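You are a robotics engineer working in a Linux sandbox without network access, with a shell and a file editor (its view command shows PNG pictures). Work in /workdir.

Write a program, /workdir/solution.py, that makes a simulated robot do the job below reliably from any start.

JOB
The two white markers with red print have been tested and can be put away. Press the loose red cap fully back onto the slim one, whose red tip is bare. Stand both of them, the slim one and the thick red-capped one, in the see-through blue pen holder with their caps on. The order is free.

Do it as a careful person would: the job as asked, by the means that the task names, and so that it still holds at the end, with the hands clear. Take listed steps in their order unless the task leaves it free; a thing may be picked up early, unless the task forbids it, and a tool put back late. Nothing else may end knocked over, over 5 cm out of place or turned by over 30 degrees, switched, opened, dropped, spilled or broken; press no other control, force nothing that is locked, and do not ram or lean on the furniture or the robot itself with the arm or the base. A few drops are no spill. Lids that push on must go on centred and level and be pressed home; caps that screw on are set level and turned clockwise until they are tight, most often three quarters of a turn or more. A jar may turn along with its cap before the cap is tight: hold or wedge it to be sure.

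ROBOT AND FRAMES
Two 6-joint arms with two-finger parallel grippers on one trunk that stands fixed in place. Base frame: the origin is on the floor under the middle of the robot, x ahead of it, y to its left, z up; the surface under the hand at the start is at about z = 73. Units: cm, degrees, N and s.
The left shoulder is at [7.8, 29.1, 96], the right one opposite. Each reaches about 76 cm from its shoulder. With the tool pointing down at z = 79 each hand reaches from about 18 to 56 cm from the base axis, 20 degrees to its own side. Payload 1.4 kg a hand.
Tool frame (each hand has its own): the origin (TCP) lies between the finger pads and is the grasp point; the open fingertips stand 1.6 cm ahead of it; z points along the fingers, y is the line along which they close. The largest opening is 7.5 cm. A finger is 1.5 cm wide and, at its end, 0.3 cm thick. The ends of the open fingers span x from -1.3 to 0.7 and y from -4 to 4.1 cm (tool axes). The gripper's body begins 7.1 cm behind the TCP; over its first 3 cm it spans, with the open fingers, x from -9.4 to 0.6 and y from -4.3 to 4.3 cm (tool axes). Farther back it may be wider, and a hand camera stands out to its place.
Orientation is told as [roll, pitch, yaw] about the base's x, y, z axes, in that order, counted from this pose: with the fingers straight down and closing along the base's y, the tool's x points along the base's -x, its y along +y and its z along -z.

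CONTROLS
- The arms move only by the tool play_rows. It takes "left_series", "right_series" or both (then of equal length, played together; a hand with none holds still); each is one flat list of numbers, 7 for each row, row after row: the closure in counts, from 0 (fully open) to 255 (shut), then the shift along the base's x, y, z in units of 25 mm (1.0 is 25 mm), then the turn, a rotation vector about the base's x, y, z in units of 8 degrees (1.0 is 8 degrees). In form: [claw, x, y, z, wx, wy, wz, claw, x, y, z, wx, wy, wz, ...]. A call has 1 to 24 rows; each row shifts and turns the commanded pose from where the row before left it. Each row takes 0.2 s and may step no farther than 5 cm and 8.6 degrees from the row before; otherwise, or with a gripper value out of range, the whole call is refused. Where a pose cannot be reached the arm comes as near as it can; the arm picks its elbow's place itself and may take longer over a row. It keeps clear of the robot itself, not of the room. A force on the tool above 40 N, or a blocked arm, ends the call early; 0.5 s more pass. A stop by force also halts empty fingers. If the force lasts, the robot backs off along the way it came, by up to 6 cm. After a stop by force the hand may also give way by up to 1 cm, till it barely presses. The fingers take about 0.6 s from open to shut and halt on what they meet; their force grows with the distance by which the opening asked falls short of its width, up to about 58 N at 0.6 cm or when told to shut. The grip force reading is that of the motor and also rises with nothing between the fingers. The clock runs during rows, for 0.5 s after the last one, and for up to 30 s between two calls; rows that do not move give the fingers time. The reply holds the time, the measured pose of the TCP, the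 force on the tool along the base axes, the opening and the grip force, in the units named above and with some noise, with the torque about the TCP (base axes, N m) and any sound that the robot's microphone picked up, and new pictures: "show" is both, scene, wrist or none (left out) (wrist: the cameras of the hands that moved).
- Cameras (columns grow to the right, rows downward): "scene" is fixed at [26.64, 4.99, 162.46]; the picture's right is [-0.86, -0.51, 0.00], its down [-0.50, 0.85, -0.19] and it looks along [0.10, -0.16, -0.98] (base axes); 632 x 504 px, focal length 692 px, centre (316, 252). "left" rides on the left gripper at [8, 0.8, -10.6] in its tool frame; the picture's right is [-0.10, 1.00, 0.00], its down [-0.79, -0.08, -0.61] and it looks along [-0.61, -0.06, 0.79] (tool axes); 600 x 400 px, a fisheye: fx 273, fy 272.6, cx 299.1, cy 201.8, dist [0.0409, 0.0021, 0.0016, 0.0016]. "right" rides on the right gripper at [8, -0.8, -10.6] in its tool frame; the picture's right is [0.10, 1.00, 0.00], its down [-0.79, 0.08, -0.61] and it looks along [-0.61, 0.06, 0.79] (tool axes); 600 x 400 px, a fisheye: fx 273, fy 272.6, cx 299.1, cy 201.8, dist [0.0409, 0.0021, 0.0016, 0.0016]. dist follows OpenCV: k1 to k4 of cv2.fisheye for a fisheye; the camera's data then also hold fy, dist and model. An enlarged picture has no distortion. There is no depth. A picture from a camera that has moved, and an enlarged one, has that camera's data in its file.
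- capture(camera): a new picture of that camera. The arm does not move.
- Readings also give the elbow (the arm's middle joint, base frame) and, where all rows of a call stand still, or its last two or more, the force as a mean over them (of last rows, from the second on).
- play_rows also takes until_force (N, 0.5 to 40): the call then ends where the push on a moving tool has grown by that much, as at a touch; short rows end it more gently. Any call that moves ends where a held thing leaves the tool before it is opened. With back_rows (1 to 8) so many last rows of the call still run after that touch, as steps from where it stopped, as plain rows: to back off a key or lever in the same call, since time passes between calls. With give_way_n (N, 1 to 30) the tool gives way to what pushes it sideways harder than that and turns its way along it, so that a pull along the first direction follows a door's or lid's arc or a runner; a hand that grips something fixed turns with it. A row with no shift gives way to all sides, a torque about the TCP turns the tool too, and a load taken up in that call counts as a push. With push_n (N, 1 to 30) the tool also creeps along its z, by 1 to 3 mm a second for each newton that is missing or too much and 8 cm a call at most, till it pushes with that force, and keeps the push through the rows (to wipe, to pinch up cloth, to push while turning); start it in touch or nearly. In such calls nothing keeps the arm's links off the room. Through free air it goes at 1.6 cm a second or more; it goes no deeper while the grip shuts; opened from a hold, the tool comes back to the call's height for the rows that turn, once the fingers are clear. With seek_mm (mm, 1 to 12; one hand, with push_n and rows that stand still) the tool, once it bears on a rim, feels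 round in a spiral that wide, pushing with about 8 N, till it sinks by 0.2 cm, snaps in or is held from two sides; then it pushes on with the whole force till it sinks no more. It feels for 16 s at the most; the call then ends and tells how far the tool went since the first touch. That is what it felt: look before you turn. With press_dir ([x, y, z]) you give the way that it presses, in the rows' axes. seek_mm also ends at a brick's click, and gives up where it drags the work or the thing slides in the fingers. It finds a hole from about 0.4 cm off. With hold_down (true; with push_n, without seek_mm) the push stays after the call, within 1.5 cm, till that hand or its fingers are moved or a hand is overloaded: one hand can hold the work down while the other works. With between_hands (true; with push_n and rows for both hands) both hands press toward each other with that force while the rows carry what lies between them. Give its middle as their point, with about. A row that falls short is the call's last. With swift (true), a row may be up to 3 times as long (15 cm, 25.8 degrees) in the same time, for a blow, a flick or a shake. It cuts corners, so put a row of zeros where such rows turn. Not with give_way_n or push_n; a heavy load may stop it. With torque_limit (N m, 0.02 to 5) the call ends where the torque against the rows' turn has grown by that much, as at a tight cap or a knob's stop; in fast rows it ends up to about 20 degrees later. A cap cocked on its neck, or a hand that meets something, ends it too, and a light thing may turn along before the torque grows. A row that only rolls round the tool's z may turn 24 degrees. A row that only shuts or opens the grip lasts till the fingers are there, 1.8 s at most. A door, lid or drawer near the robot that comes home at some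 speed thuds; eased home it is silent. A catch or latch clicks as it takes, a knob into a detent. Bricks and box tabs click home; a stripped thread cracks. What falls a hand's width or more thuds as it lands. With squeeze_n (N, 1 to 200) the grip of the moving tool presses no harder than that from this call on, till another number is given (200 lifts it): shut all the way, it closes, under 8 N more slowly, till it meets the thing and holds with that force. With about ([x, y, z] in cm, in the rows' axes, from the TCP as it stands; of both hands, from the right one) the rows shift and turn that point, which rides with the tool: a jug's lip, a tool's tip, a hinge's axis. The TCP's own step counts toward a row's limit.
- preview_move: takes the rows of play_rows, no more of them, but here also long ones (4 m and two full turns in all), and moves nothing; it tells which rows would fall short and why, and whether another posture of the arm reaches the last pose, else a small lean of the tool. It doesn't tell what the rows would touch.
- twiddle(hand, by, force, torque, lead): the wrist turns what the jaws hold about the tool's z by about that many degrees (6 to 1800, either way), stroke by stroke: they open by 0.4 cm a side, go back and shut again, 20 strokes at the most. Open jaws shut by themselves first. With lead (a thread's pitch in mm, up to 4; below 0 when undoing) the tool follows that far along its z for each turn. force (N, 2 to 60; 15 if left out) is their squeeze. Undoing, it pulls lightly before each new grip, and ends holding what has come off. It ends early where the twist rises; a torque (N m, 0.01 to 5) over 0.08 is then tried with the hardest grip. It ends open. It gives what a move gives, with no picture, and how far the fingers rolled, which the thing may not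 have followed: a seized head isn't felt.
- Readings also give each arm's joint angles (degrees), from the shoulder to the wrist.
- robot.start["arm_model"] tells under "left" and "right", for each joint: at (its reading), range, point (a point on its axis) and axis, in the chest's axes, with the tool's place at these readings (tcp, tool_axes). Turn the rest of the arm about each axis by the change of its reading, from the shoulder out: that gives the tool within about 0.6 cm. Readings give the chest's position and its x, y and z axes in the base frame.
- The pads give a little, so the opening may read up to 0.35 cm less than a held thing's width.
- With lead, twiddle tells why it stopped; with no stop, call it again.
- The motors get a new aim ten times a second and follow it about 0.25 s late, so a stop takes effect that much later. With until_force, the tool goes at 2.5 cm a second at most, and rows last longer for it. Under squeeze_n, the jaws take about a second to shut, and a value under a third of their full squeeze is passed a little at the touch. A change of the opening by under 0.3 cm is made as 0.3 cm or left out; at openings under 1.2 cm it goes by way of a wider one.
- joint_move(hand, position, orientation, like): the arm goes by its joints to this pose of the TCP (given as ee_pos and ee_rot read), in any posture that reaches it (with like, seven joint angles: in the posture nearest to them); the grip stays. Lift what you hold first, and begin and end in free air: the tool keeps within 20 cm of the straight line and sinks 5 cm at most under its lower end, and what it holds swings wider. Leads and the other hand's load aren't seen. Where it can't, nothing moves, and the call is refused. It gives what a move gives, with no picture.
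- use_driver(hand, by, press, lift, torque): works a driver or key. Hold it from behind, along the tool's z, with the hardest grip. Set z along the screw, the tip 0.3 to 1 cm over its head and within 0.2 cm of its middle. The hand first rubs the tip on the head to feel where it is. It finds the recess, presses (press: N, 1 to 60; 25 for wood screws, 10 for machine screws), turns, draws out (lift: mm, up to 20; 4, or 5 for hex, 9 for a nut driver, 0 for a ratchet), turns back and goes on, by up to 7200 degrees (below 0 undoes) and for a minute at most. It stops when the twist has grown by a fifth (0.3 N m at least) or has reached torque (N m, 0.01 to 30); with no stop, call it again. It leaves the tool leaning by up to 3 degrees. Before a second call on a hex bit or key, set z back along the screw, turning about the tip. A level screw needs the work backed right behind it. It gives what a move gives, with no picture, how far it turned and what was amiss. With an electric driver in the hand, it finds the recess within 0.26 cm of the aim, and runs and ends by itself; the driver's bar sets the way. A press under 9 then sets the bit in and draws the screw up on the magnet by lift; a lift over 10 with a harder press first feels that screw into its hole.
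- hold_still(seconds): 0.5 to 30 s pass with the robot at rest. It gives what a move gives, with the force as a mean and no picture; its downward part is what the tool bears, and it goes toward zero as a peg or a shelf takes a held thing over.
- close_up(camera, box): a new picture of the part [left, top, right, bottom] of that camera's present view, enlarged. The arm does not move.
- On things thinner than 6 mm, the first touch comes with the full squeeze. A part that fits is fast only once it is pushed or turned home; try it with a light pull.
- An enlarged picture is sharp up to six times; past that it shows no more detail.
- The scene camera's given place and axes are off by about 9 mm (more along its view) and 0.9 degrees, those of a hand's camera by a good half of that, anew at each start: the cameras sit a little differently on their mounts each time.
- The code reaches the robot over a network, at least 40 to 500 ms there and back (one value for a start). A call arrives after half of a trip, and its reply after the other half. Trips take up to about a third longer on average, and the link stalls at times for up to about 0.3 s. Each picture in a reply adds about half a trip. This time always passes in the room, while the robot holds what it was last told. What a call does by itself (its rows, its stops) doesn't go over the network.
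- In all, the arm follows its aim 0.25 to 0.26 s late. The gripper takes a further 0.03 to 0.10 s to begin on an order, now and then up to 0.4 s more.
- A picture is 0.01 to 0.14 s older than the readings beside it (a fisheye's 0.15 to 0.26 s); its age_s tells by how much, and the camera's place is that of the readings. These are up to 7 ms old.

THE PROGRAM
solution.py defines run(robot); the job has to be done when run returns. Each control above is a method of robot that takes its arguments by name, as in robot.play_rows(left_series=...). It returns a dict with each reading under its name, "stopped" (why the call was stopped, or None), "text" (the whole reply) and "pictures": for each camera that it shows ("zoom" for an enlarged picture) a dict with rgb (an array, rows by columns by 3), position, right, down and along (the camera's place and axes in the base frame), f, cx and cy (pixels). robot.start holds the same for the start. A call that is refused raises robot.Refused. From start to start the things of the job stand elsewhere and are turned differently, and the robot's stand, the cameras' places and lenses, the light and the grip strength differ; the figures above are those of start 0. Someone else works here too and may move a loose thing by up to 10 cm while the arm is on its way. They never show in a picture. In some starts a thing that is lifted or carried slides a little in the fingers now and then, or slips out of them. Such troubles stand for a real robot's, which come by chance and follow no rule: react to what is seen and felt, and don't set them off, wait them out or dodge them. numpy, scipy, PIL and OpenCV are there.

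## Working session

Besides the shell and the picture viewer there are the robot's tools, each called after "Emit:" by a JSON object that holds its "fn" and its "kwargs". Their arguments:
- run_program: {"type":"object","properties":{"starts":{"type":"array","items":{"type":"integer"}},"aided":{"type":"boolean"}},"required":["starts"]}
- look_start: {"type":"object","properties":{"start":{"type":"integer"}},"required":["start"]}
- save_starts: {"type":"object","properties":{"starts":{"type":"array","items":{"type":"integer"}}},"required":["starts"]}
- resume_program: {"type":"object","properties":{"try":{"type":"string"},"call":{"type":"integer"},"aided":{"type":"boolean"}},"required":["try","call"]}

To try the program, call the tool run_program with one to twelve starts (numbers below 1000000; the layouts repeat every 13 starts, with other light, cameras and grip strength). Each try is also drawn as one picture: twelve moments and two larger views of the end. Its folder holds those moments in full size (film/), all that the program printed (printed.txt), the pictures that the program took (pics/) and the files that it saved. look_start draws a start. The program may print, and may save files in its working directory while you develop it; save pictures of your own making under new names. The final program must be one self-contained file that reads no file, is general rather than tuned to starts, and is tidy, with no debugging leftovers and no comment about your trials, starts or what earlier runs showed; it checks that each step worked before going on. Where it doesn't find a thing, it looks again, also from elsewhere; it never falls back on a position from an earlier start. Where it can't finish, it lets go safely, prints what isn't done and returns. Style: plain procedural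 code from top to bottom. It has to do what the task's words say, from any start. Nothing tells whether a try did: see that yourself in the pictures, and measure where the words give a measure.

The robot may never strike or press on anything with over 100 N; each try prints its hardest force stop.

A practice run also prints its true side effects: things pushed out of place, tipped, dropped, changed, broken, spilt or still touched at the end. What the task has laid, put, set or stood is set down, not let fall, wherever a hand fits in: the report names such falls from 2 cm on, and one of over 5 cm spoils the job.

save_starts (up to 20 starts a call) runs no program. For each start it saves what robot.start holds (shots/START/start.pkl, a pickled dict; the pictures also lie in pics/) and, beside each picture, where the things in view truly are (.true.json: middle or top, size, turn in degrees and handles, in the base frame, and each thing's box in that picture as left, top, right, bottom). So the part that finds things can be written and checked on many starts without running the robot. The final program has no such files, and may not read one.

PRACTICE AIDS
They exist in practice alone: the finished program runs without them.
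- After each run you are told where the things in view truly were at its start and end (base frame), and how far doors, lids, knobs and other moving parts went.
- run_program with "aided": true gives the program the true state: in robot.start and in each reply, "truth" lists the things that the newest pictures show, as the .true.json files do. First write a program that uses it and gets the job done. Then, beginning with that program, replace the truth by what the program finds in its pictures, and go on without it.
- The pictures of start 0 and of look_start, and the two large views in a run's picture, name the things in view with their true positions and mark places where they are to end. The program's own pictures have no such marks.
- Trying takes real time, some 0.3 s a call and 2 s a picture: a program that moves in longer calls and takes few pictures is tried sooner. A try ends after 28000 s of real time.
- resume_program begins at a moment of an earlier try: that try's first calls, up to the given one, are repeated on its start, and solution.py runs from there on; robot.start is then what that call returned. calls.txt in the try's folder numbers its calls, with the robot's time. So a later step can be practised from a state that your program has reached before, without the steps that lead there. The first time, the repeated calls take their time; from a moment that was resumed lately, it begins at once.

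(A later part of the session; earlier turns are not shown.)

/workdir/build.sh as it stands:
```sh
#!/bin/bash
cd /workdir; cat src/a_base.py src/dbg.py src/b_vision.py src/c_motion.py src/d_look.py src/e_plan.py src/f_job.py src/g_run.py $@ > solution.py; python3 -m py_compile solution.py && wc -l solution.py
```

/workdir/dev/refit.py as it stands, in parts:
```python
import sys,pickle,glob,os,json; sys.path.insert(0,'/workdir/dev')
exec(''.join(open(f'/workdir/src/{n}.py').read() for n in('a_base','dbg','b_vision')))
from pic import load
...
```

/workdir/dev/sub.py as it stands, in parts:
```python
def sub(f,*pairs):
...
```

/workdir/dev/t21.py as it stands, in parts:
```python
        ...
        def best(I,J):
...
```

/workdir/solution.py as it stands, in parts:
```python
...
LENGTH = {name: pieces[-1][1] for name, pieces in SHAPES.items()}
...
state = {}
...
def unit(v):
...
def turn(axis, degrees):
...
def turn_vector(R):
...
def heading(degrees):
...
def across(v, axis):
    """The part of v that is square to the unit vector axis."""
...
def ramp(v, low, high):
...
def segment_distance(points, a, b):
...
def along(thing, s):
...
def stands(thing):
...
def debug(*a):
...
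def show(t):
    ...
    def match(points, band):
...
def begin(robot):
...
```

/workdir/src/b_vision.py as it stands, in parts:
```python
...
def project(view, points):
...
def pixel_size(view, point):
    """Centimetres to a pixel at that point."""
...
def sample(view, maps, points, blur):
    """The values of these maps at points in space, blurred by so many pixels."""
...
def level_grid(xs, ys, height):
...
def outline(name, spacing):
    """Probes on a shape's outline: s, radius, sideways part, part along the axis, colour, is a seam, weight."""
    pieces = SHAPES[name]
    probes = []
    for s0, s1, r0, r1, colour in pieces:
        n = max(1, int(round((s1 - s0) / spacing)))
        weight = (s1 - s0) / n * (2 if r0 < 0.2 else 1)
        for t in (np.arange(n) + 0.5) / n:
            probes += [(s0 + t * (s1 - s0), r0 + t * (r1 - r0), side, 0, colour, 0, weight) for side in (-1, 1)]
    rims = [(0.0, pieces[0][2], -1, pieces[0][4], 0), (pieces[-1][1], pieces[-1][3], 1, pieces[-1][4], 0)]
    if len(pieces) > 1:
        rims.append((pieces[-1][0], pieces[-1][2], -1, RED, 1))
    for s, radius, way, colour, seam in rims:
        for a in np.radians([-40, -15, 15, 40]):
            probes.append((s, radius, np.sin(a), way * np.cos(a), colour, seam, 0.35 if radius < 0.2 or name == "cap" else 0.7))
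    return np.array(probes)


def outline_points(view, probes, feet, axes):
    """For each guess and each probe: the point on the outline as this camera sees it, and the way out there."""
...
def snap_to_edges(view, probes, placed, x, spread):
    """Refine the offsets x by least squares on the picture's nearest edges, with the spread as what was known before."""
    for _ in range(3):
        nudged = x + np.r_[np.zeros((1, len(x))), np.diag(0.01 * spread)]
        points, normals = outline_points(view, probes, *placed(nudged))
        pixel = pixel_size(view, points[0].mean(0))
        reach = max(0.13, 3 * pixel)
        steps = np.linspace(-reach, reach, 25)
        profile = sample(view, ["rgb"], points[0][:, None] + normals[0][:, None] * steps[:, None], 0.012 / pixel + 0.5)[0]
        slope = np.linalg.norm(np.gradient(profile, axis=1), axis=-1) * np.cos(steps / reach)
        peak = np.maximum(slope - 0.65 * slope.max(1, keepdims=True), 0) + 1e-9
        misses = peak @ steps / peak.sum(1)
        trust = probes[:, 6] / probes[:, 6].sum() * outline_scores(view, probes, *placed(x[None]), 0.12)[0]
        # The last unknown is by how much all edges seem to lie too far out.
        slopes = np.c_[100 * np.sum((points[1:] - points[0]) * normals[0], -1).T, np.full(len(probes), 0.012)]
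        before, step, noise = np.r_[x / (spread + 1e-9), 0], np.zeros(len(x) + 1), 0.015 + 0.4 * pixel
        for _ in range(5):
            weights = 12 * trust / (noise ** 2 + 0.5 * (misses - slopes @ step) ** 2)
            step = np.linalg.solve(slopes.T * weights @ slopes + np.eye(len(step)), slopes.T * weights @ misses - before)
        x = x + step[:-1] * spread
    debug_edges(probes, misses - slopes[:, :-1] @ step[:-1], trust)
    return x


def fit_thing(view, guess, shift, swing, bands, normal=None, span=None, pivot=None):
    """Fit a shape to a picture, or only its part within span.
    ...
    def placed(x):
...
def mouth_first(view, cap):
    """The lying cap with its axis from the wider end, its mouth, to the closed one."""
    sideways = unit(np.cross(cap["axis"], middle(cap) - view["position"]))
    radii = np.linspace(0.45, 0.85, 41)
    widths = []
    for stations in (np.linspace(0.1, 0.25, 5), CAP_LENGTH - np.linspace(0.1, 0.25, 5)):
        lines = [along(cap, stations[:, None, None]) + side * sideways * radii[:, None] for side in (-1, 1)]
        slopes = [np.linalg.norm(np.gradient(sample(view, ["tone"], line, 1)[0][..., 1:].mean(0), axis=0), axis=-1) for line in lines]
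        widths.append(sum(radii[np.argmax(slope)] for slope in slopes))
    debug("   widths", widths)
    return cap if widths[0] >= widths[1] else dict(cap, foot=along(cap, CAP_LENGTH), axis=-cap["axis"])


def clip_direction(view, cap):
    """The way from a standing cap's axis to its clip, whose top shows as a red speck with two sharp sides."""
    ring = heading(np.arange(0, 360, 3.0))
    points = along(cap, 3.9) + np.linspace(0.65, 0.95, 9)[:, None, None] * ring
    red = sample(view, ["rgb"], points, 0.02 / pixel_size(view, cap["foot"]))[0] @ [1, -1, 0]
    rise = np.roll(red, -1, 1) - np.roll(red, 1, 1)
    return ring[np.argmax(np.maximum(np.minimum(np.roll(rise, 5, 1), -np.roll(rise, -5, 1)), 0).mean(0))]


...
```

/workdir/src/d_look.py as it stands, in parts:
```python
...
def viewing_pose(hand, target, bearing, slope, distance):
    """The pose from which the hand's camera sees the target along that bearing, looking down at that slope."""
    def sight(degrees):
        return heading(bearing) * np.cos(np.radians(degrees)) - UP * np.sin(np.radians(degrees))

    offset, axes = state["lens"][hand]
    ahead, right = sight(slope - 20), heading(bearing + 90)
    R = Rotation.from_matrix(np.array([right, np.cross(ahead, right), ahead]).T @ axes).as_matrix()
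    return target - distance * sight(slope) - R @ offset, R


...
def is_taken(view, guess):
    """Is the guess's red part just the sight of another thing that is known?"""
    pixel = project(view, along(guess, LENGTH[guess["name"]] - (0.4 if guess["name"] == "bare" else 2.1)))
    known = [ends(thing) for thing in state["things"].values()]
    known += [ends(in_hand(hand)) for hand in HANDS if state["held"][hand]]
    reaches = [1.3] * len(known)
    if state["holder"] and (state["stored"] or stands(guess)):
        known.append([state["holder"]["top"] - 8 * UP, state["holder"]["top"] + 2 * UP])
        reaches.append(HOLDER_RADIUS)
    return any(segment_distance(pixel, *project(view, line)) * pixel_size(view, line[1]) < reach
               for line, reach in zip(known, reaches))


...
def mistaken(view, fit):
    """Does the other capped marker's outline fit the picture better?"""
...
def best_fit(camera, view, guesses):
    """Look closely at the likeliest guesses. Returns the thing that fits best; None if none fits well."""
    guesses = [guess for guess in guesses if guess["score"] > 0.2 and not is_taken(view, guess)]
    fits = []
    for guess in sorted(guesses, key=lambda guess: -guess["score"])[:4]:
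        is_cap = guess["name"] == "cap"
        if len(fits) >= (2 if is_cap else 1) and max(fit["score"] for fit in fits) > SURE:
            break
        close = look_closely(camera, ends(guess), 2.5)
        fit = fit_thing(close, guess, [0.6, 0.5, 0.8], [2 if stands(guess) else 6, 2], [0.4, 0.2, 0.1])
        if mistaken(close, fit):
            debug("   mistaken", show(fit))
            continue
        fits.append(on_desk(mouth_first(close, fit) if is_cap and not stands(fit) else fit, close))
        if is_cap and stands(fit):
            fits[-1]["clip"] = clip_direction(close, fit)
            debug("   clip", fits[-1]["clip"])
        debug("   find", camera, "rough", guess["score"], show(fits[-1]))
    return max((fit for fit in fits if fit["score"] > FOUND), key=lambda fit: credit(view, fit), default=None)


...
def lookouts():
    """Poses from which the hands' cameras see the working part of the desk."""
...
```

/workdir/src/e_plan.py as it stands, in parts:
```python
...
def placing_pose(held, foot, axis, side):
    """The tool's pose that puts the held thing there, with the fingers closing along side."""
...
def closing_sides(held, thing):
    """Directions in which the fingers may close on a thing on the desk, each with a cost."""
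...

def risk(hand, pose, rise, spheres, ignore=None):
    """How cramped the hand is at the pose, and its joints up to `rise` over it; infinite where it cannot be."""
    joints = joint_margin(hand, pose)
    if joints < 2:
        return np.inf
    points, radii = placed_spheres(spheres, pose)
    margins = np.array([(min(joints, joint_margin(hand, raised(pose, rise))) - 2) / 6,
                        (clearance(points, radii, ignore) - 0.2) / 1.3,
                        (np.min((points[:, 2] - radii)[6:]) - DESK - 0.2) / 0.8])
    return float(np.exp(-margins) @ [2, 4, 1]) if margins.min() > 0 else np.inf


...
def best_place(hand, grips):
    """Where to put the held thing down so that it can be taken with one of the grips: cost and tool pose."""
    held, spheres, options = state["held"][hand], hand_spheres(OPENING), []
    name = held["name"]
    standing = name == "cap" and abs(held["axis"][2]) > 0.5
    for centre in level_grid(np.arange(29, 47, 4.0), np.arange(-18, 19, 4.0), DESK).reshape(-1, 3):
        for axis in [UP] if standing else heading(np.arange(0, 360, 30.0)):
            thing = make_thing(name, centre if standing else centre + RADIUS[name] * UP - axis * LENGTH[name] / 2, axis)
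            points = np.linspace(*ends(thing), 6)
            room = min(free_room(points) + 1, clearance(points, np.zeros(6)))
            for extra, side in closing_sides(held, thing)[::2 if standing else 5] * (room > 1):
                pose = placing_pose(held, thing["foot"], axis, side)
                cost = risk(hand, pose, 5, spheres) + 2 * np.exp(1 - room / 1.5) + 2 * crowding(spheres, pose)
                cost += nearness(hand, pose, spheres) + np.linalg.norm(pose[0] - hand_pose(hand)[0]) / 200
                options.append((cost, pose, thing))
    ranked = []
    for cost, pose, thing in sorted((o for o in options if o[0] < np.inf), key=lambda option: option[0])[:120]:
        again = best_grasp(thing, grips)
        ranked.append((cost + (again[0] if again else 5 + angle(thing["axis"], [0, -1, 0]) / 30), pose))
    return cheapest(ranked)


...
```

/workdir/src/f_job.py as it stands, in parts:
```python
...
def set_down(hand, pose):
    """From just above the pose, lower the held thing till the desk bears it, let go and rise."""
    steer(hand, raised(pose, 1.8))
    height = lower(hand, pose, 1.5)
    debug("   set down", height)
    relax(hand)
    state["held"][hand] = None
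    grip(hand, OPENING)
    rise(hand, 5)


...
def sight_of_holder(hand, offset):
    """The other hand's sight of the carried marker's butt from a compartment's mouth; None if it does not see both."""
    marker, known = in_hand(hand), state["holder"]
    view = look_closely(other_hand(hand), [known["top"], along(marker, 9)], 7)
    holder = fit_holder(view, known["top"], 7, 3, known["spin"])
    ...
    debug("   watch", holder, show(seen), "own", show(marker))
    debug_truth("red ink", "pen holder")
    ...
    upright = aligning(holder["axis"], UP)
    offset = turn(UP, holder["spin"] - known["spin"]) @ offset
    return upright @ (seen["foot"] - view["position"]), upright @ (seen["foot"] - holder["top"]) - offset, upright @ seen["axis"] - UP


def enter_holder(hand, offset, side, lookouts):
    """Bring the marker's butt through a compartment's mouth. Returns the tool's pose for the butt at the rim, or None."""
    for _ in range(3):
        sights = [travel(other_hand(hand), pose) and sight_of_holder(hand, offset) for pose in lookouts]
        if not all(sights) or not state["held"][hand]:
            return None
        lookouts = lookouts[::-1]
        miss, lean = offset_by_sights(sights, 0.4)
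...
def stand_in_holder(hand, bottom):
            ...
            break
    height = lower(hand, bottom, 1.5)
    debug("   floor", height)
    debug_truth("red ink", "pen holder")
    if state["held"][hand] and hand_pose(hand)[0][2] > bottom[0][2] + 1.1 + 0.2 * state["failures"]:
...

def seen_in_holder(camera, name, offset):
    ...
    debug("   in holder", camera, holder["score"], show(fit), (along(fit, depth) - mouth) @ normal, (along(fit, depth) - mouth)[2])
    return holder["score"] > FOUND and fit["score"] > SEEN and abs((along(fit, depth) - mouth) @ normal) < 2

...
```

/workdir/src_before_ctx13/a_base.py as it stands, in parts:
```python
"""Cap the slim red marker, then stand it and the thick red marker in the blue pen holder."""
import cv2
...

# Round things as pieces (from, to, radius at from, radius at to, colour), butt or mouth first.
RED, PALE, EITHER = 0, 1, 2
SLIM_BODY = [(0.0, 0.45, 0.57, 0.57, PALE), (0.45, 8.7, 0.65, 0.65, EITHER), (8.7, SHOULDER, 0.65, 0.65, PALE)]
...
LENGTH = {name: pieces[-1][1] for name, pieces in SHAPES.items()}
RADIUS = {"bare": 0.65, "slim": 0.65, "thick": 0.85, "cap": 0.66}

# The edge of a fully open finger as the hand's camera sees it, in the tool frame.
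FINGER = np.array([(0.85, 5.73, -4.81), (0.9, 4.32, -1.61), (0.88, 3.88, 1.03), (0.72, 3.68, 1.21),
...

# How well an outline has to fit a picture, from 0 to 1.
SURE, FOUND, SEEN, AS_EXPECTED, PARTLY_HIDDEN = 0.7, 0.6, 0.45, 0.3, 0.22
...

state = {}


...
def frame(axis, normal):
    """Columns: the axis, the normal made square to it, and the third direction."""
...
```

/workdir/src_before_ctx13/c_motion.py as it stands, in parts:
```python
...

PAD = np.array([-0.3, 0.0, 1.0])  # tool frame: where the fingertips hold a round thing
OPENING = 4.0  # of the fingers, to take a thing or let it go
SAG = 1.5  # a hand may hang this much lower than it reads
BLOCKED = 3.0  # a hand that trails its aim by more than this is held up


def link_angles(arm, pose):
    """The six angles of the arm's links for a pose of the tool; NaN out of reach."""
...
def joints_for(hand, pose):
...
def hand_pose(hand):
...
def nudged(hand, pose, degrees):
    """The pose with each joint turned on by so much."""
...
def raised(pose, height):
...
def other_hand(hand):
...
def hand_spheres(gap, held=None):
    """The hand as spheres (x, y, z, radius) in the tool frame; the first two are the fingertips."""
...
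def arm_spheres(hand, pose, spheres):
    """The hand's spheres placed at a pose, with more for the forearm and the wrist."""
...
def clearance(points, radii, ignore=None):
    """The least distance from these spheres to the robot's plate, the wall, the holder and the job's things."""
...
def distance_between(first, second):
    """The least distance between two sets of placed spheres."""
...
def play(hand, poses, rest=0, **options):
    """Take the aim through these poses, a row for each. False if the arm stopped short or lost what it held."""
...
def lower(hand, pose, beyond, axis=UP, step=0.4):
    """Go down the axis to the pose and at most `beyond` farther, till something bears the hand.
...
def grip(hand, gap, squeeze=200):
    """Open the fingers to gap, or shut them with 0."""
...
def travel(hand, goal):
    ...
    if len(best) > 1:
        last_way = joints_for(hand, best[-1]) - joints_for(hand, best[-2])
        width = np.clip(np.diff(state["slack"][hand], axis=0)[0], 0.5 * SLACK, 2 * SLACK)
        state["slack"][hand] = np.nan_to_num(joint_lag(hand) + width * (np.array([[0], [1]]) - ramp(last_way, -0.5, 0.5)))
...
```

```bash
cd /workdir/src && python3 - <<'EOF'
exec(open('/workdir/dev/sub.py').read())
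sub('d_look.py','''        if mistaken(close, fit):
''','''        if is_taken(view, fit) or mistaken(close, fit):
''','reaches.append(HOLDER_RADIUS)','reaches.append(HOLDER_RADIUS + 0.5)')
sub('f_job.py','''    return holder["score"] > FOUND and fit["score"] > SEEN and abs(''','''    return min(holder["score"], fit["score"]) > FOUND and abs(''',
'''    height = lower(hand, pose, 1.5)
    debug("   set down", height)
''','''    lower(hand, pose, 1.5)
    debug("   set down", hand_pose(hand)[0][2] - pose[0][2])
''','''    height = lower(hand, bottom, 1.5)
    debug("   floor", height)
''','''    lower(hand, bottom, 1.5)
    debug("   floor", hand_pose(hand)[0][2] - bottom[0][2])
''')
sub('c_motion.py','''PAD = np.array([-0.3, 0.0, 1.0])  # tool frame: where the fingertips hold a round thing
OPENING = 4.0  # of the fingers, to take a thing or let it go
SAG = 1.5  # a hand may hang this much lower than it reads
BLOCKED = 3.0  # a hand that trails its aim by more than this is held up


''','')
s=open('a_base.py').read()
a=s.index('"""Cap the slim'); b=s.index('# Round things as pieces')
s='''"""Cap the slim red marker, and stand it and the thick red marker in the blue pen holder.

Things are found by fitting their outlines to pictures: roughly from the scene camera, finely from the hands' cameras.
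To cap the slim marker, the right hand stands it on the desk and the left hand threads the cap on and presses it home.
To store a marker, one hand offers it upright, and the other takes it by the cap and lowers it into a compartment.

Lengths are in cm and angles in degrees. A pose is (position, rotation matrix); a thing has a name, a foot and an axis.
"""
import cv2
import numpy as np
from scipy.spatial.transform import Rotation

UP = np.array([0.0, 0.0, 1.0])
DOWN = np.diag([-1.0, 1.0, -1.0])  # the tool's axes with the fingers straight down

# The robot.
HANDS = ("left", "right")
LEFTWARD = {"left": 1, "right": -1}
JOINTS = [0, 1, 3, 4, 5, 6]  # those of the arm model that move
SLACK = np.array([0.4, 1.0, 0.9, 0.8, 0.4, 0.3])  # degrees of aim that friction takes from a joint that turns back
STIFFNESS = np.array([80.0, 80.0, 80.0, 10.0, 10.0, 10.0])  # of the joints, N m per radian
PAD = np.array([-0.3, 0.0, 1.0])  # tool frame: where the fingertips hold a round thing
OPENING = 4.0  # of the fingers, to take a thing or let it go
SAG = 1.5  # a hand may hang this much lower than it reads
BLOCKED = 3.0  # a hand that trails its aim by more than this is held up

# The edge of a fully open finger as the hand's camera sees it, in the tool frame.
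FINGER = np.array([(0.85, 5.73, -4.81), (0.9, 4.32, -1.61), (0.88, 3.88, 1.03), (0.72, 3.68, 1.21),
                   (-0.25, 3.63, 1.04), (-1.99, 3.67, -0.86), (-4.0, 3.78, -3.32)])

# The workplace and the things.
DESK = 73.0
PLATE_EDGE, PLATE_TOP = 18.5, 85.0  # the plate that the arms stand on, with room to spare
RIGHT_LIMIT = -41.5  # the hands stay left of this, off the wall
HOLDER_RADIUS, RIM, HOLDER_FLOOR = 4.45, DESK + 10.9, DESK + 0.4
SPOKES, SPOKE_LENGTH = np.array([0.0, 90.0, 174.3, 264.7]), 4.2  # the top edges of the holder's dividers
CAP_LENGTH, CLIP = 4.3, 1.3  # the pocket clip begins this far from the cap's mouth
CLEAR, SHOULDER, NECK, NIB = 8.7, 9.3, 10.5, 12.7  # slim marker, from its butt; CLEAR is just past the fingers

'''+s[b:]
a=s.index("# The edge of a fully open finger", s.index('RADIUS = {')); b=s.index('# How well an outline')
s=s[:a]+s[b:]
s=s.replace('state = {}\n','state = {}  # what the program knows as it goes; see begin()\n')
open('a_base.py','w').write(s)
EOF
cd .. && cat > dev/strip.py <<'EOF'
import re,ast
src=''.join(open(f'/workdir/src/{n}.py').read() for n in('a_base','b_vision','c_motion','d_look','e_plan','f_job','g_run'))
out='\n'.join(l for l in src.split('\n') if not re.match(r'\s*debug\w*\(',l))
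out=re.sub(r'\n{4,}','\n\n\n',out).rstrip('\n')+'\n'
open('/workdir/solution.py','w').write(out)
tree=ast.parse(out)
assert 'debug' not in out and 'show(' not in out
names=[n.id for n in ast.walk(tree) if isinstance(n,ast.Name) and isinstance(n.ctx,ast.Load)]
import builtins
top=set()
for node in tree.body:
    if isinstance(node,ast.FunctionDef):
        top.add(node.name)
        if node.name not in names and node.name!='run': print('unused function',node.name)
    elif isinstance(node,ast.Assign):
        for n in ast.walk(node):
            if isinstance(n,ast.Name) and isinstance(n.ctx,ast.Store):
                top.add(n.id)
                if n.id not in names: print('unused constant',n.id)
top|={'cv2','np','Rotation'}
for node in tree.body:
    if isinstance(node,ast.FunctionDef):
        st={n.id for n in ast.walk(node) if isinstance(n,ast.Name) and isinstance(n.ctx,ast.Store)}|{a.arg for n in ast.walk(node) if isinstance(n,ast.arguments) for a in n.args+([n.vararg] if n.vararg else [])+([n.kwarg] if n.kwarg else [])}|{n.name for n in ast.walk(node) if isinstance(n,(ast.FunctionDef,ast.ExceptHandler)) and n is not node}
        ld={n.id for n in ast.walk(node) if isinstance(n,ast.Name) and isinstance(n.ctx,ast.Load)}
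        if st-ld-{'_'}: print(node.name,'unused',st-ld-{'_'})
        if ld-st-top-set(dir(builtins)): print(node.name,'UNDEFINED',ld-st-top-set(dir(builtins)))
        if st&top: print(node.name,'shadows',st&top)
L=out.split('\n'); print(len(L),'lines;',sum(len(l)>120 for l in L),'over 120; longest',max(map(len,L)))
EOF
python3 dev/strip.py; awk 'length>120 {print FILENAME":"FNR": "length}' solution.py | wc -l; grep -n "" solution.py | awk 'length>125' | cut -c1-170
```

```text
make_thing shadows {'name'}
sample shadows {'name'}
outline shadows {'pieces', 'name'}
snap_to_edges shadows {'nudged'}
fit_thing shadows {'name'}
fit_upright_marker shadows {'name'}
mouth_first shadows {'line'}
clip_direction shadows {'rise'}
rough_guesses shadows {'name'}
clearance shadows {'name'}
on_desk shadows {'name'}
is_taken shadows {'line'}
find_thing shadows {'name'}
note_things shadows {'name'}
survey shadows {'name'}
grip_at shadows {'name'}
risk shadows {'rise'}
best_place unused {'extra'}
best_place shadows {'name'}
storing_grip shadows {'name'}
moving_grips shadows {'name'}
standing_grips shadows {'name'}
fits_fingers shadows {'name'}
pick shadows {'name'}
take shadows {'name'}
holding shadows {'name'}
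find_again shadows {'name'}
take_by_cap shadows {'name'}
enter_holder shadows {'lookouts'}
seen_in_holder shadows {'name'}
fallen_into_holder shadows {'name'}
store_marker shadows {'name'}
look_for_strays shadows {'name'}
run shadows {'name'}
1781 lines; 37 over 120; longest 138
37
258:        outer, inner = (sample(view, ["rgb"], shifted + side * band * outward, 0.5 * band / pixel)[0].sum(-1) for side in (1, -1))
281:            probes.append((s, radius, np.sin(a), way * np.cos(a), colour, seam, 0.35 if radius < 0.2 or name == "cap" else 0.7))
321:        profile = sample(view, ["rgb"], points[0][:, None] + normals[0][:, None] * steps[:, None], 0.012 / pixel + 0.5)[0]
394:        slopes = [np.linalg.norm(np.gradient(sample(view, ["tone"], line, 1)[0][..., 1:].mean(0), axis=0), axis=-1) for line in lines]
512:    """For cells of half a centimetre, the distance to the nearest one that is neither bare desk nor one of these things."""
578:    """Degrees to the nearest joint limit. An almost straight elbow counts for less, since it has little reach to give."""
640:              (-0.4, -4.2, 1.05), (-2.6, -4.2, 1.0), (-4.8, -4.2, 0.9)] + [(x, -6.1, 1.3) for x in (-0.6, -3.1, -5.6, -8.1)]
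643:    spheres += [(-4.4, 0, -12, 3.5), (-4.4, 0, -16.6, 5), (-4.4, 0, -23, 6), (2, 0, -12.5, 1.3), (5, 0, -12, 1.3), (8.6, 0, -11.4, 2.4)]
750:    state["slack"][hand] = np.array([np.fmin(np.where(moved < -0.1, lag, low), lag), np.fmax(np.where(moved > 0.1, lag, high), lag)])
790:    return play(hand, line(state["aim"][hand], nudged(hand, pose, twist + low + (high - low) * ramp(twist, -0.3, 0.3)), 1.0))
851:        return np.array([clearance(points - SAG * UP, radii), distance_between(arm_spheres(hand, pose, spheres), neighbour),
874:        state["slack"][hand] = np.nan_to_num(joint_lag(hand) + width * (np.array([[0], [1]]) - ramp(last_way, -0.5, 0.5)))
1051:    fit = fit_thing(view, guess, [0.6, sideways, depth], [6 * sideways, swing], [0.4, 0.2, 0.1, 0.05], pose[1][:, 1], span)
1090:        return [(3 * ramp(abs(side @ clip), 0.4, 0.9) ** 2 + 0.5 * (side @ clip) ** 2, side) for side in heading(np.arange(0, 360, 10.0))]
1201:    """The grip by the cap's end that lets a hand, if possible the left, stand the marker in the holder: cost, hand, grip."""
1233:    """Two poses, well apart, from which the hand's camera watches the other hand work over the holder, with their cost."""
1235:    busy = [arm_spheres(worker, raised(working_pose, -drop), hand_spheres(OPENING, state["held"][worker])) for drop in (0, 13)]
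1245:                    cost += np.exp((3 - room) / 1.5) + (heading(bearing) @ ahead) ** 4 + distance / 30 + abs(slope - 42) / 40
1257:    for spot in level_grid(np.arange(27, 40, 2.0), LEFTWARD[hand] * np.arange(-10, 9, 2.0), DESK + height).reshape(-1, 3):
1262:                options.append((cost + 3 * np.exp(-clearance(*arm_spheres(hand, pose, spheres[:0])) / 1.5), spot, side, pose))
1269:    arms = distance_between(arm_spheres(hand, pose, spheres[:0]), arm_spheres(other_hand(hand), other_pose, spheres[:0]))
1300:    """Bring the open fingers round a thing on the desk, guided by the hand's camera. Returns the tool's pose there, or None."""
1302:    tall = stands(thing) * (LENGTH[held["name"]] - pinched_at(held) - 1.5)  # by how much it stands out above the fingers
1304:    away = unit(across(p - state["holder"]["top"], UP))  # till its camera has seen the thing, the hand may be centimetres off
1312:        shift, swing = ([0.6, spread, spread], [3, 3]) if stands(thing) else ([spread, spread, 0.6], [2 + 2 * spread, 2])
1313:        fits = [fit_thing(view, thing, shift, swing, some) for some in (bands, bands[-2:])]  # glare may mislead wide bands
1385:    """Survey the desk for all that should lie on it, then for others. True if the holder and the wanted things are known."""
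1438:    What the camera's own hand holds is well known; the other thing is searched within spread. None if one is not seen."""
1450:    return marker, ((point if camera == "left" else cap["foot"]) - view["position"], cap["foot"] - point, cap["axis"] - marker["axis"])
1478:        centred = not stuck and np.linalg.norm(miss) < tolerances[halt] and np.linalg.norm(turn_vector(in_line @ R.T)) < 3
1560:    marker = fit_thing(view, marker, [0.8, 1.8, 1.6], [4, 1], [0.9, 0.5, 0.25, 0.12], normal, (CLEAR, LENGTH[held["name"]]))
1612:    return upright @ (seen["foot"] - view["position"]), upright @ (seen["foot"] - holder["top"]) - offset, upright @ seen["axis"] - UP
1616:    """Bring the marker's butt through a compartment's mouth. Returns the tool's pose for the butt at the rim, or None."""
1697:        over = placing_pose(state["held"][hand], state["holder"]["top"] + offset + (7.5 if state["stored"] else 5) * UP, UP, side)
```

```bash
cd /workdir/src && cat > /tmp/ed2.py <<'EOF'
exec(open('/workdir/dev/sub.py').read())
sub('b_vision.py',
'''        outer, inner = (sample(view, ["rgb"], shifted + side * band * outward, 0.5 * band / pixel)[0].sum(-1) for side in (1, -1))
''','''        outer, inner = (sample(view, ["rgb"], shifted + side * band * outward, 0.5 * band / pixel)[0].sum(-1)
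                        for side in (1, -1))
''',
'''        for a in np.radians([-40, -15, 15, 40]):
            probes.append((s, radius, np.sin(a), way * np.cos(a), colour, seam, 0.35 if radius < 0.2 or name == "cap" else 0.7))
''','''        weight = 0.35 if radius < 0.2 or name == "cap" else 0.7
        probes += [(s, radius, np.sin(a), way * np.cos(a), colour, seam, weight) for a in np.radians([-40, -15, 15, 40])]
'''.replace('probes += [(s, radius, np.sin(a), way * np.cos(a), colour, seam, weight) for a in np.radians([-40, -15, 15, 40])]','for a in np.radians([-40, -15, 15, 40]):\n            probes.append((s, radius, np.sin(a), way * np.cos(a), colour, seam, weight))'),
'''        nudged = x + np.r_[np.zeros((1, len(x))), np.diag(0.01 * spread)]
        points, normals = outline_points(view, probes, *placed(nudged))
''','''        varied = x + np.r_[np.zeros((1, len(x))), np.diag(0.01 * spread)]
        points, normals = outline_points(view, probes, *placed(varied))
''',
'''        profile = sample(view, ["rgb"], points[0][:, None] + normals[0][:, None] * steps[:, None], 0.012 / pixel + 0.5)[0]
''','''        crossings = points[0][:, None] + normals[0][:, None] * steps[:, None]
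        profile = sample(view, ["rgb"], crossings, 0.012 / pixel + 0.5)[0]
''',
'''        lines = [along(cap, stations[:, None, None]) + side * sideways * radii[:, None] for side in (-1, 1)]
        slopes = [np.linalg.norm(np.gradient(sample(view, ["tone"], line, 1)[0][..., 1:].mean(0), axis=0), axis=-1) for line in lines]
        widths.append(sum(radii[np.argmax(slope)] for slope in slopes))
''','''        crossings = [along(cap, stations[:, None, None]) + side * sideways * radii[:, None] for side in (-1, 1)]
        hues = [sample(view, ["tone"], points, 1)[0][..., 1:].mean(0) for points in crossings]
        widths.append(sum(radii[np.argmax(np.linalg.norm(np.gradient(hue, axis=0), axis=-1))] for hue in hues))
''',
'''    rise = np.roll(red, -1, 1) - np.roll(red, 1, 1)
    return ring[np.argmax(np.maximum(np.minimum(np.roll(rise, 5, 1), -np.roll(rise, -5, 1)), 0).mean(0))]
''','''    slope = np.roll(red, -1, 1) - np.roll(red, 1, 1)
    return ring[np.argmax(np.maximum(np.minimum(np.roll(slope, 5, 1), -np.roll(slope, -5, 1)), 0).mean(0))]
''',
'''"""For cells of half a centimetre, the distance to the nearest one that is neither bare desk nor one of these things."""''',
'''"""For cells of half a centimetre, the distance to the nearest one that shows neither desk nor these things."""''')
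sub('c_motion.py',
'''"""Degrees to the nearest joint limit. An almost straight elbow counts for less, since it has little reach to give."""''',
'''"""Degrees to the nearest joint limit. An almost straight elbow counts for less, having little reach to give."""''',
'''              (-0.4, -4.2, 1.05), (-2.6, -4.2, 1.0), (-4.8, -4.2, 0.9)] + [(x, -6.1, 1.3) for x in (-0.6, -3.1, -5.6, -8.1)]
''','''              (-0.4, -4.2, 1.05), (-2.6, -4.2, 1.0), (-4.8, -4.2, 0.9)]
    finger += [(x, -6.1, 1.3) for x in (-0.6, -3.1, -5.6, -8.1)]
''',
'''    spheres += [(-4.4, 0, -12, 3.5), (-4.4, 0, -16.6, 5), (-4.4, 0, -23, 6), (2, 0, -12.5, 1.3), (5, 0, -12, 1.3), (8.6, 0, -11.4, 2.4)]
''','''    spheres += [(-4.4, 0, -12, 3.5), (-4.4, 0, -16.6, 5), (-4.4, 0, -23, 6)]  # the wrist
    spheres += [(2, 0, -12.5, 1.3), (5, 0, -12, 1.3), (8.6, 0, -11.4, 2.4)]  # the camera
''',
'''    state["slack"][hand] = np.array([np.fmin(np.where(moved < -0.1, lag, low), lag), np.fmax(np.where(moved > 0.1, lag, high), lag)])
''','''    low, high = np.where(moved < -0.1, lag, low), np.where(moved > 0.1, lag, high)
    state["slack"][hand] = np.array([np.fmin(low, lag), np.fmax(high, lag)])
''',
'''    return play(hand, line(state["aim"][hand], nudged(hand, pose, twist + low + (high - low) * ramp(twist, -0.3, 0.3)), 1.0))
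''','''    lead = twist + low + (high - low) * ramp(twist, -0.3, 0.3)
    return play(hand, line(state["aim"][hand], nudged(hand, pose, lead), 1.0))
''',
'''        return np.array([clearance(points - SAG * UP, radii), distance_between(arm_spheres(hand, pose, spheres), neighbour),
                         np.min(points[:, 2] - radii) - DESK - 6])
''','''        return np.array([clearance(points - SAG * UP, radii),
                         distance_between(arm_spheres(hand, pose, spheres), neighbour),
                         np.min(points[:, 2] - radii) - DESK - 6])
''',
'''        last_way = joints_for(hand, best[-1]) - joints_for(hand, best[-2])
''','''        forward = ramp(joints_for(hand, best[-1]) - joints_for(hand, best[-2]), -0.5, 0.5)
''',
'''(np.array([[0], [1]]) - ramp(last_way, -0.5, 0.5)))''','''np.array([-forward, 1 - forward]))''')
sub('d_look.py',
'''    return any(segment_distance(pixel, *project(view, line)) * pixel_size(view, line[1]) < reach
               for line, reach in zip(known, reaches))
''','''    return any(segment_distance(pixel, *project(view, segment)) * pixel_size(view, segment[1]) < reach
               for segment, reach in zip(known, reaches))
''',
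'''    fit = fit_thing(view, guess, [0.6, sideways, depth], [6 * sideways, swing], [0.4, 0.2, 0.1, 0.05], pose[1][:, 1], span)
''','''    bands = [0.4, 0.2, 0.1, 0.05]
    fit = fit_thing(view, guess, [0.6, sideways, depth], [6 * sideways, swing], bands, pose[1][:, 1], span)
''')
sub('e_plan.py',
'''        return [(3 * ramp(abs(side @ clip), 0.4, 0.9) ** 2 + 0.5 * (side @ clip) ** 2, side) for side in heading(np.arange(0, 360, 10.0))]
''','''        return [(3 * ramp(abs(side @ clip), 0.4, 0.9) ** 2 + 0.5 * (side @ clip) ** 2, side)
                for side in heading(np.arange(0, 360, 10.0))]
''',
'''def risk(hand, pose, rise, spheres, ignore=None):
    """How cramped the hand is at the pose, and its joints up to `rise` over it; infinite where it cannot be."""''',
'''def risk(hand, pose, headroom, spheres, ignore=None):
    """How cramped the hand is at the pose, and its joints up to headroom over it; infinite where it cannot be."""''',
'raised(pose, rise))) - 2) / 6','raised(pose, headroom))) - 2) / 6',
'for extra, side in closing_sides(held, thing)[::2 if standing else 5] * (room > 1):','for _, side in closing_sides(held, thing)[::2 if standing else 5] if room > 1 else []:',
'''"""The grip by the cap's end that lets a hand, if possible the left, stand the marker in the holder: cost, hand, grip."""''',
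'''"""The grip by the cap with which a hand, if possible the left, stands the marker in the holder: cost, hand, grip."""'''.replace('with which a hand, if possible the left, stands the marker in the holder','that lets a hand, the left if possible, stand the marker in the holder'),
'''"""Two poses, well apart, from which the hand's camera watches the other hand work over the holder, with their cost."""''',
'''"""From where the hand's camera watches the other hand work over the holder: cost and two poses, well apart."""''',
'''    busy = [arm_spheres(worker, raised(working_pose, -drop), hand_spheres(OPENING, state["held"][worker])) for drop in (0, 13)]
''','''    working = hand_spheres(OPENING, state["held"][worker])
    busy = [arm_spheres(worker, raised(working_pose, -drop), working) for drop in (0, 13)]
''',
'''                    cost += np.exp((3 - room) / 1.5) + (heading(bearing) @ ahead) ** 4 + distance / 30 + abs(slope - 42) / 40
''','''                    cost += np.exp((3 - room) / 1.5) + (heading(bearing) @ ahead) ** 4
                    cost += distance / 30 + abs(slope - 42) / 40
''',
'''    for spot in level_grid(np.arange(27, 40, 2.0), LEFTWARD[hand] * np.arange(-10, 9, 2.0), DESK + height).reshape(-1, 3):
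''','''    spots = level_grid(np.arange(27, 40, 2.0), LEFTWARD[hand] * np.arange(-10, 9, 2.0), DESK + height)
    for spot in spots.reshape(-1, 3):
''',
'''                options.append((cost + 3 * np.exp(-clearance(*arm_spheres(hand, pose, spheres[:0])) / 1.5), spot, side, pose))
''','''                cost += 3 * np.exp(-clearance(*arm_spheres(hand, pose, spheres[:0])) / 1.5)
                options.append((cost, spot, side, pose))
''',
'''    arms = distance_between(arm_spheres(hand, pose, spheres[:0]), arm_spheres(other_hand(hand), other_pose, spheres[:0]))
''','''    arms = distance_between(arm_spheres(hand, pose, spheres[:0]),
                            arm_spheres(other_hand(hand), other_pose, spheres[:0]))
''')
sub('f_job.py',
'''"""Bring the open fingers round a thing on the desk, guided by the hand's camera. Returns the tool's pose there, or None."""''',
'''"""Bring the open fingers round a thing on the desk by the hand's camera. Returns the pose there, or None."""''',
'''  # by how much it stands out above the fingers''','''  # the way down along a standing marker''',
'''    away = unit(across(p - state["holder"]["top"], UP))  # till its camera has seen the thing, the hand may be centimetres off
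''','''    # Till its camera has seen the thing, the hand may be centimetres off, so it keeps away from the holder.
    away = unit(across(p - state["holder"]["top"], UP))
''',
'''        shift, swing = ([0.6, spread, spread], [3, 3]) if stands(thing) else ([spread, spread, 0.6], [2 + 2 * spread, 2])
        fits = [fit_thing(view, thing, shift, swing, some) for some in (bands, bands[-2:])]  # glare may mislead wide bands
''','''        shift = [0.6, spread, spread] if stands(thing) else [spread, spread, 0.6]
        swing = [3, 3] if stands(thing) else [2 + 2 * spread, 2]
        fits = [fit_thing(view, thing, shift, swing, some) for some in (bands, bands[-2:])]  # glare misleads wide bands
''',
'''"""Survey the desk for all that should lie on it, then for others. True if the holder and the wanted things are known."""''',
'''"""Survey the desk for all that should lie on it, then for others. True if holder and wanted things are known."""''',
'''    What the camera's own hand holds is well known; the other thing is searched within spread. None if one is not seen."""''',
'''    What the camera's own hand holds is well known; the other is searched within spread. None if one is not seen."""''',
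'''    return marker, ((point if camera == "left" else cap["foot"]) - view["position"], cap["foot"] - point, cap["axis"] - marker["axis"])
''','''    ray = (point if camera == "left" else cap["foot"]) - view["position"]
    return marker, (ray, cap["foot"] - point, cap["axis"] - marker["axis"])
''',
'''        centred = not stuck and np.linalg.norm(miss) < tolerances[halt] and np.linalg.norm(turn_vector(in_line @ R.T)) < 3
''','''        straight = np.linalg.norm(turn_vector(in_line @ R.T)) < 3
        centred = not stuck and straight and np.linalg.norm(miss) < tolerances[halt]
''',
'''    marker = fit_thing(view, marker, [0.8, 1.8, 1.6], [4, 1], [0.9, 0.5, 0.25, 0.12], normal, (CLEAR, LENGTH[held["name"]]))
''','''    upper_part = CLEAR, LENGTH[held["name"]]
    marker = fit_thing(view, marker, [0.8, 1.8, 1.6], [4, 1], [0.9, 0.5, 0.25, 0.12], normal, upper_part)
''',
'''    offset = turn(UP, holder["spin"] - known["spin"]) @ offset
    return upright @ (seen["foot"] - view["position"]), upright @ (seen["foot"] - holder["top"]) - offset, upright @ seen["axis"] - UP
''','''    miss = upright @ (seen["foot"] - holder["top"]) - turn(UP, holder["spin"] - known["spin"]) @ offset
    return upright @ (seen["foot"] - view["position"]), miss, upright @ seen["axis"] - UP
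''',
'''def enter_holder(hand, offset, side, lookouts):
    """Bring the marker's butt through a compartment's mouth. Returns the tool's pose for the butt at the rim, or None."""''',
'''def enter_holder(hand, offset, side, watch_poses):
    """Bring the marker's butt through a compartment's mouth. Returns the pose for the butt at the rim, or None."""''',
'for pose in lookouts]','for pose in watch_poses]','lookouts = lookouts[::-1]','watch_poses = watch_poses[::-1]',
'''        over = placing_pose(state["held"][hand], state["holder"]["top"] + offset + (7.5 if state["stored"] else 5) * UP, UP, side)
''','''        butt = state["holder"]["top"] + offset + (7.5 if state["stored"] else 5) * UP
        over = placing_pose(state["held"][hand], butt, UP, side)
''')
EOF
python3 /tmp/ed2.py; cd ..; python3 dev/strip.py | grep -v "{'name'}"; awk 'length>120 {print FNR": "length": "$0}' solution.py
```

```text
outline shadows {'pieces', 'name'}
1802 lines; 3 over 120; longest 122
44: 122:     "bare": SLIM_BODY + [(SHOULDER, 9.7, 0.47, 0.47, PALE), (9.7, 9.95, 0.52, 0.52, PALE), (9.95, NECK, 0.47, 0.47, PALE),
316: 121:     """Refine the offsets x by least squares on the picture's nearest edges, with the spread as what was known before."""
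334: 121:             step = np.linalg.solve(slopes.T * weights @ slopes + np.eye(len(step)), slopes.T * weights @ misses - before)
```

```bash
cd /workdir/src && python3 - <<'EOF'
exec(open('/workdir/dev/sub.py').read())
sub('a_base.py','''    "bare": SLIM_BODY + [(SHOULDER, 9.7, 0.47, 0.47, PALE), (9.7, 9.95, 0.52, 0.52, PALE), (9.95, NECK, 0.47, 0.47, PALE),
                         (NECK, 11.3, 0.47, 0.31, PALE), (11.3, 11.83, 0.31, 0.3, PALE), (11.83, NIB, 0.14, 0.1, RED)],
''','''    "bare": SLIM_BODY + [(SHOULDER, 9.7, 0.47, 0.47, PALE), (9.7, 9.95, 0.52, 0.52, PALE),
                         (9.95, NECK, 0.47, 0.47, PALE), (NECK, 11.3, 0.47, 0.31, PALE),
                         (11.3, 11.83, 0.31, 0.3, PALE), (11.83, NIB, 0.14, 0.1, RED)],
''')
sub('b_vision.py','''"""Refine the offsets x by least squares on the picture's nearest edges, with the spread as what was known before."""''',
'''"""Refine the offsets x by least squares on the picture's nearest edges; spread is what was known before."""''',
'''            weights = 12 * trust / (noise ** 2 + 0.5 * (misses - slopes @ step) ** 2)
            step = np.linalg.solve(slopes.T * weights @ slopes + np.eye(len(step)), slopes.T * weights @ misses - before)
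''','''            weighted = slopes.T * (12 * trust / (noise ** 2 + 0.5 * (misses - slopes @ step) ** 2))
            step = np.linalg.solve(weighted @ slopes + np.eye(len(step)), weighted @ misses - before)
''')
EOF
cd ..; python3 dev/strip.py | grep -v "{'name'}"; python3 -m py_compile solution.py; sed -n 1,62p solution.py; grep -n "^# ---" solution.py; grep -n "print\|open(\|pickle\|import" solution.py
```

```text
outline shadows {'name', 'pieces'}
1803 lines; 0 over 120; longest 120
"""Cap the slim red marker, and stand it and the thick red marker in the blue pen holder.

Things are found by fitting their outlines to pictures: roughly from the scene camera, finely from the hands' cameras.
To cap the slim marker, the right hand stands it on the desk and the left hand threads the cap on and presses it home.
To store a marker, one hand offers it upright, and the other takes it by the cap and lowers it into a compartment.

Lengths are in cm and angles in degrees. A pose is (position, rotation matrix); a thing has a name, a foot and an axis.
"""
import cv2
import numpy as np
from scipy.spatial.transform import Rotation

UP = np.array([0.0, 0.0, 1.0])
DOWN = np.diag([-1.0, 1.0, -1.0])  # the tool's axes with the fingers straight down

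# The robot.
HANDS = ("left", "right")
LEFTWARD = {"left": 1, "right": -1}
JOINTS = [0, 1, 3, 4, 5, 6]  # those of the arm model that move
SLACK = np.array([0.4, 1.0, 0.9, 0.8, 0.4, 0.3])  # degrees of aim that friction takes from a joint that turns back
STIFFNESS = np.array([80.0, 80.0, 80.0, 10.0, 10.0, 10.0])  # of the joints, N m per radian
PAD = np.array([-0.3, 0.0, 1.0])  # tool frame: where the fingertips hold a round thing
OPENING = 4.0  # of the fingers, to take a thing or let it go
SAG = 1.5  # a hand may hang this much lower than it reads
BLOCKED = 3.0  # a hand that trails its aim by more than this is held up

# The edge of a fully open finger as the hand's camera sees it, in the tool frame.
FINGER = np.array([(0.85, 5.73, -4.81), (0.9, 4.32, -1.61), (0.88, 3.88, 1.03), (0.72, 3.68, 1.21),
                   (-0.25, 3.63, 1.04), (-1.99, 3.67, -0.86), (-4.0, 3.78, -3.32)])

# The workplace and the things.
DESK = 73.0
PLATE_EDGE, PLATE_TOP = 18.5, 85.0  # the plate that the arms stand on, with room to spare
RIGHT_LIMIT = -41.5  # the hands stay left of this, off the wall
HOLDER_RADIUS, RIM, HOLDER_FLOOR = 4.45, DESK + 10.9, DESK + 0.4
SPOKES, SPOKE_LENGTH = np.array([0.0, 90.0, 174.3, 264.7]), 4.2  # the top edges of the holder's dividers
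CAP_LENGTH, CLIP = 4.3, 1.3  # the pocket clip begins this far from the cap's mouth
CLEAR, SHOULDER, NECK, NIB = 8.7, 9.3, 10.5, 12.7  # slim marker, from its butt; CLEAR is just past the fingers

# Round things as pieces (from, to, radius at from, radius at to, colour), butt or mouth first.
RED, PALE, EITHER = 0, 1, 2
SLIM_BODY = [(0.0, 0.45, 0.57, 0.57, PALE), (0.45, 8.7, 0.65, 0.65, EITHER), (8.7, SHOULDER, 0.65, 0.65, PALE)]
SHAPES = {
    "bare": SLIM_BODY + [(SHOULDER, 9.7, 0.47, 0.47, PALE), (9.7, 9.95, 0.52, 0.52, PALE),
                         (9.95, NECK, 0.47, 0.47, PALE), (NECK, 11.3, 0.47, 0.31, PALE),
                         (11.3, 11.83, 0.31, 0.3, PALE), (11.83, NIB, 0.14, 0.1, RED)],
    "slim": SLIM_BODY + [(SHOULDER, SHOULDER + CAP_LENGTH, 0.69, 0.635, RED)],
    "thick": [(0.0, 0.6, 0.77, 0.77, PALE), (0.6, 3.0, 0.84, 0.84, EITHER), (3.0, 9.4, 0.84, 0.84, PALE),
              (9.4, 13.85, 0.89, 0.825, RED)],
    "cap": [(0.0, CAP_LENGTH, 0.69, 0.635, RED)],
}
LENGTH = {name: pieces[-1][1] for name, pieces in SHAPES.items()}
RADIUS = {"bare": 0.65, "slim": 0.65, "thick": 0.85, "cap": 0.66}

# How well an outline has to fit a picture, from 0 to 1.
SURE, FOUND, SEEN, AS_EXPECTED, PARTLY_HIDDEN = 0.7, 0.6, 0.45, 0.3, 0.22

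ROUNDS, TRIES = 2, 6  # through the whole job, and for each step in a round

state = {}  # what the program knows as it goes; see begin()


63:# ---------------------------------------------------------------- geometry
144:# ---------------------------------------------------------------- pictures
267:# ---------------------------------------------------------------- markers and the cap in a picture
448:# ---------------------------------------------------------------- the holder and the free desk in a picture
525:# ---------------------------------------------------------------- the arms
639:# ---------------------------------------------------------------- keeping clear
690:# ---------------------------------------------------------------- moving
895:# ---------------------------------------------------------------- looking
1082:# ---------------------------------------------------------------- choosing grips and places
1313:# ---------------------------------------------------------------- taking and putting down
1410:# ---------------------------------------------------------------- the cap onto the slim marker
1569:# ---------------------------------------------------------------- a marker into the holder
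1744:# ---------------------------------------------------------------- the job
9:import cv2
10:import numpy as np
11:from scipy.spatial.transform import Rotation
1770:            print("A call was refused:", refusal)
1799:        print("Not done: the cap is not on the slim marker.")
1802:            print(f"Not done: the {name} marker does not stand in the holder.")
```

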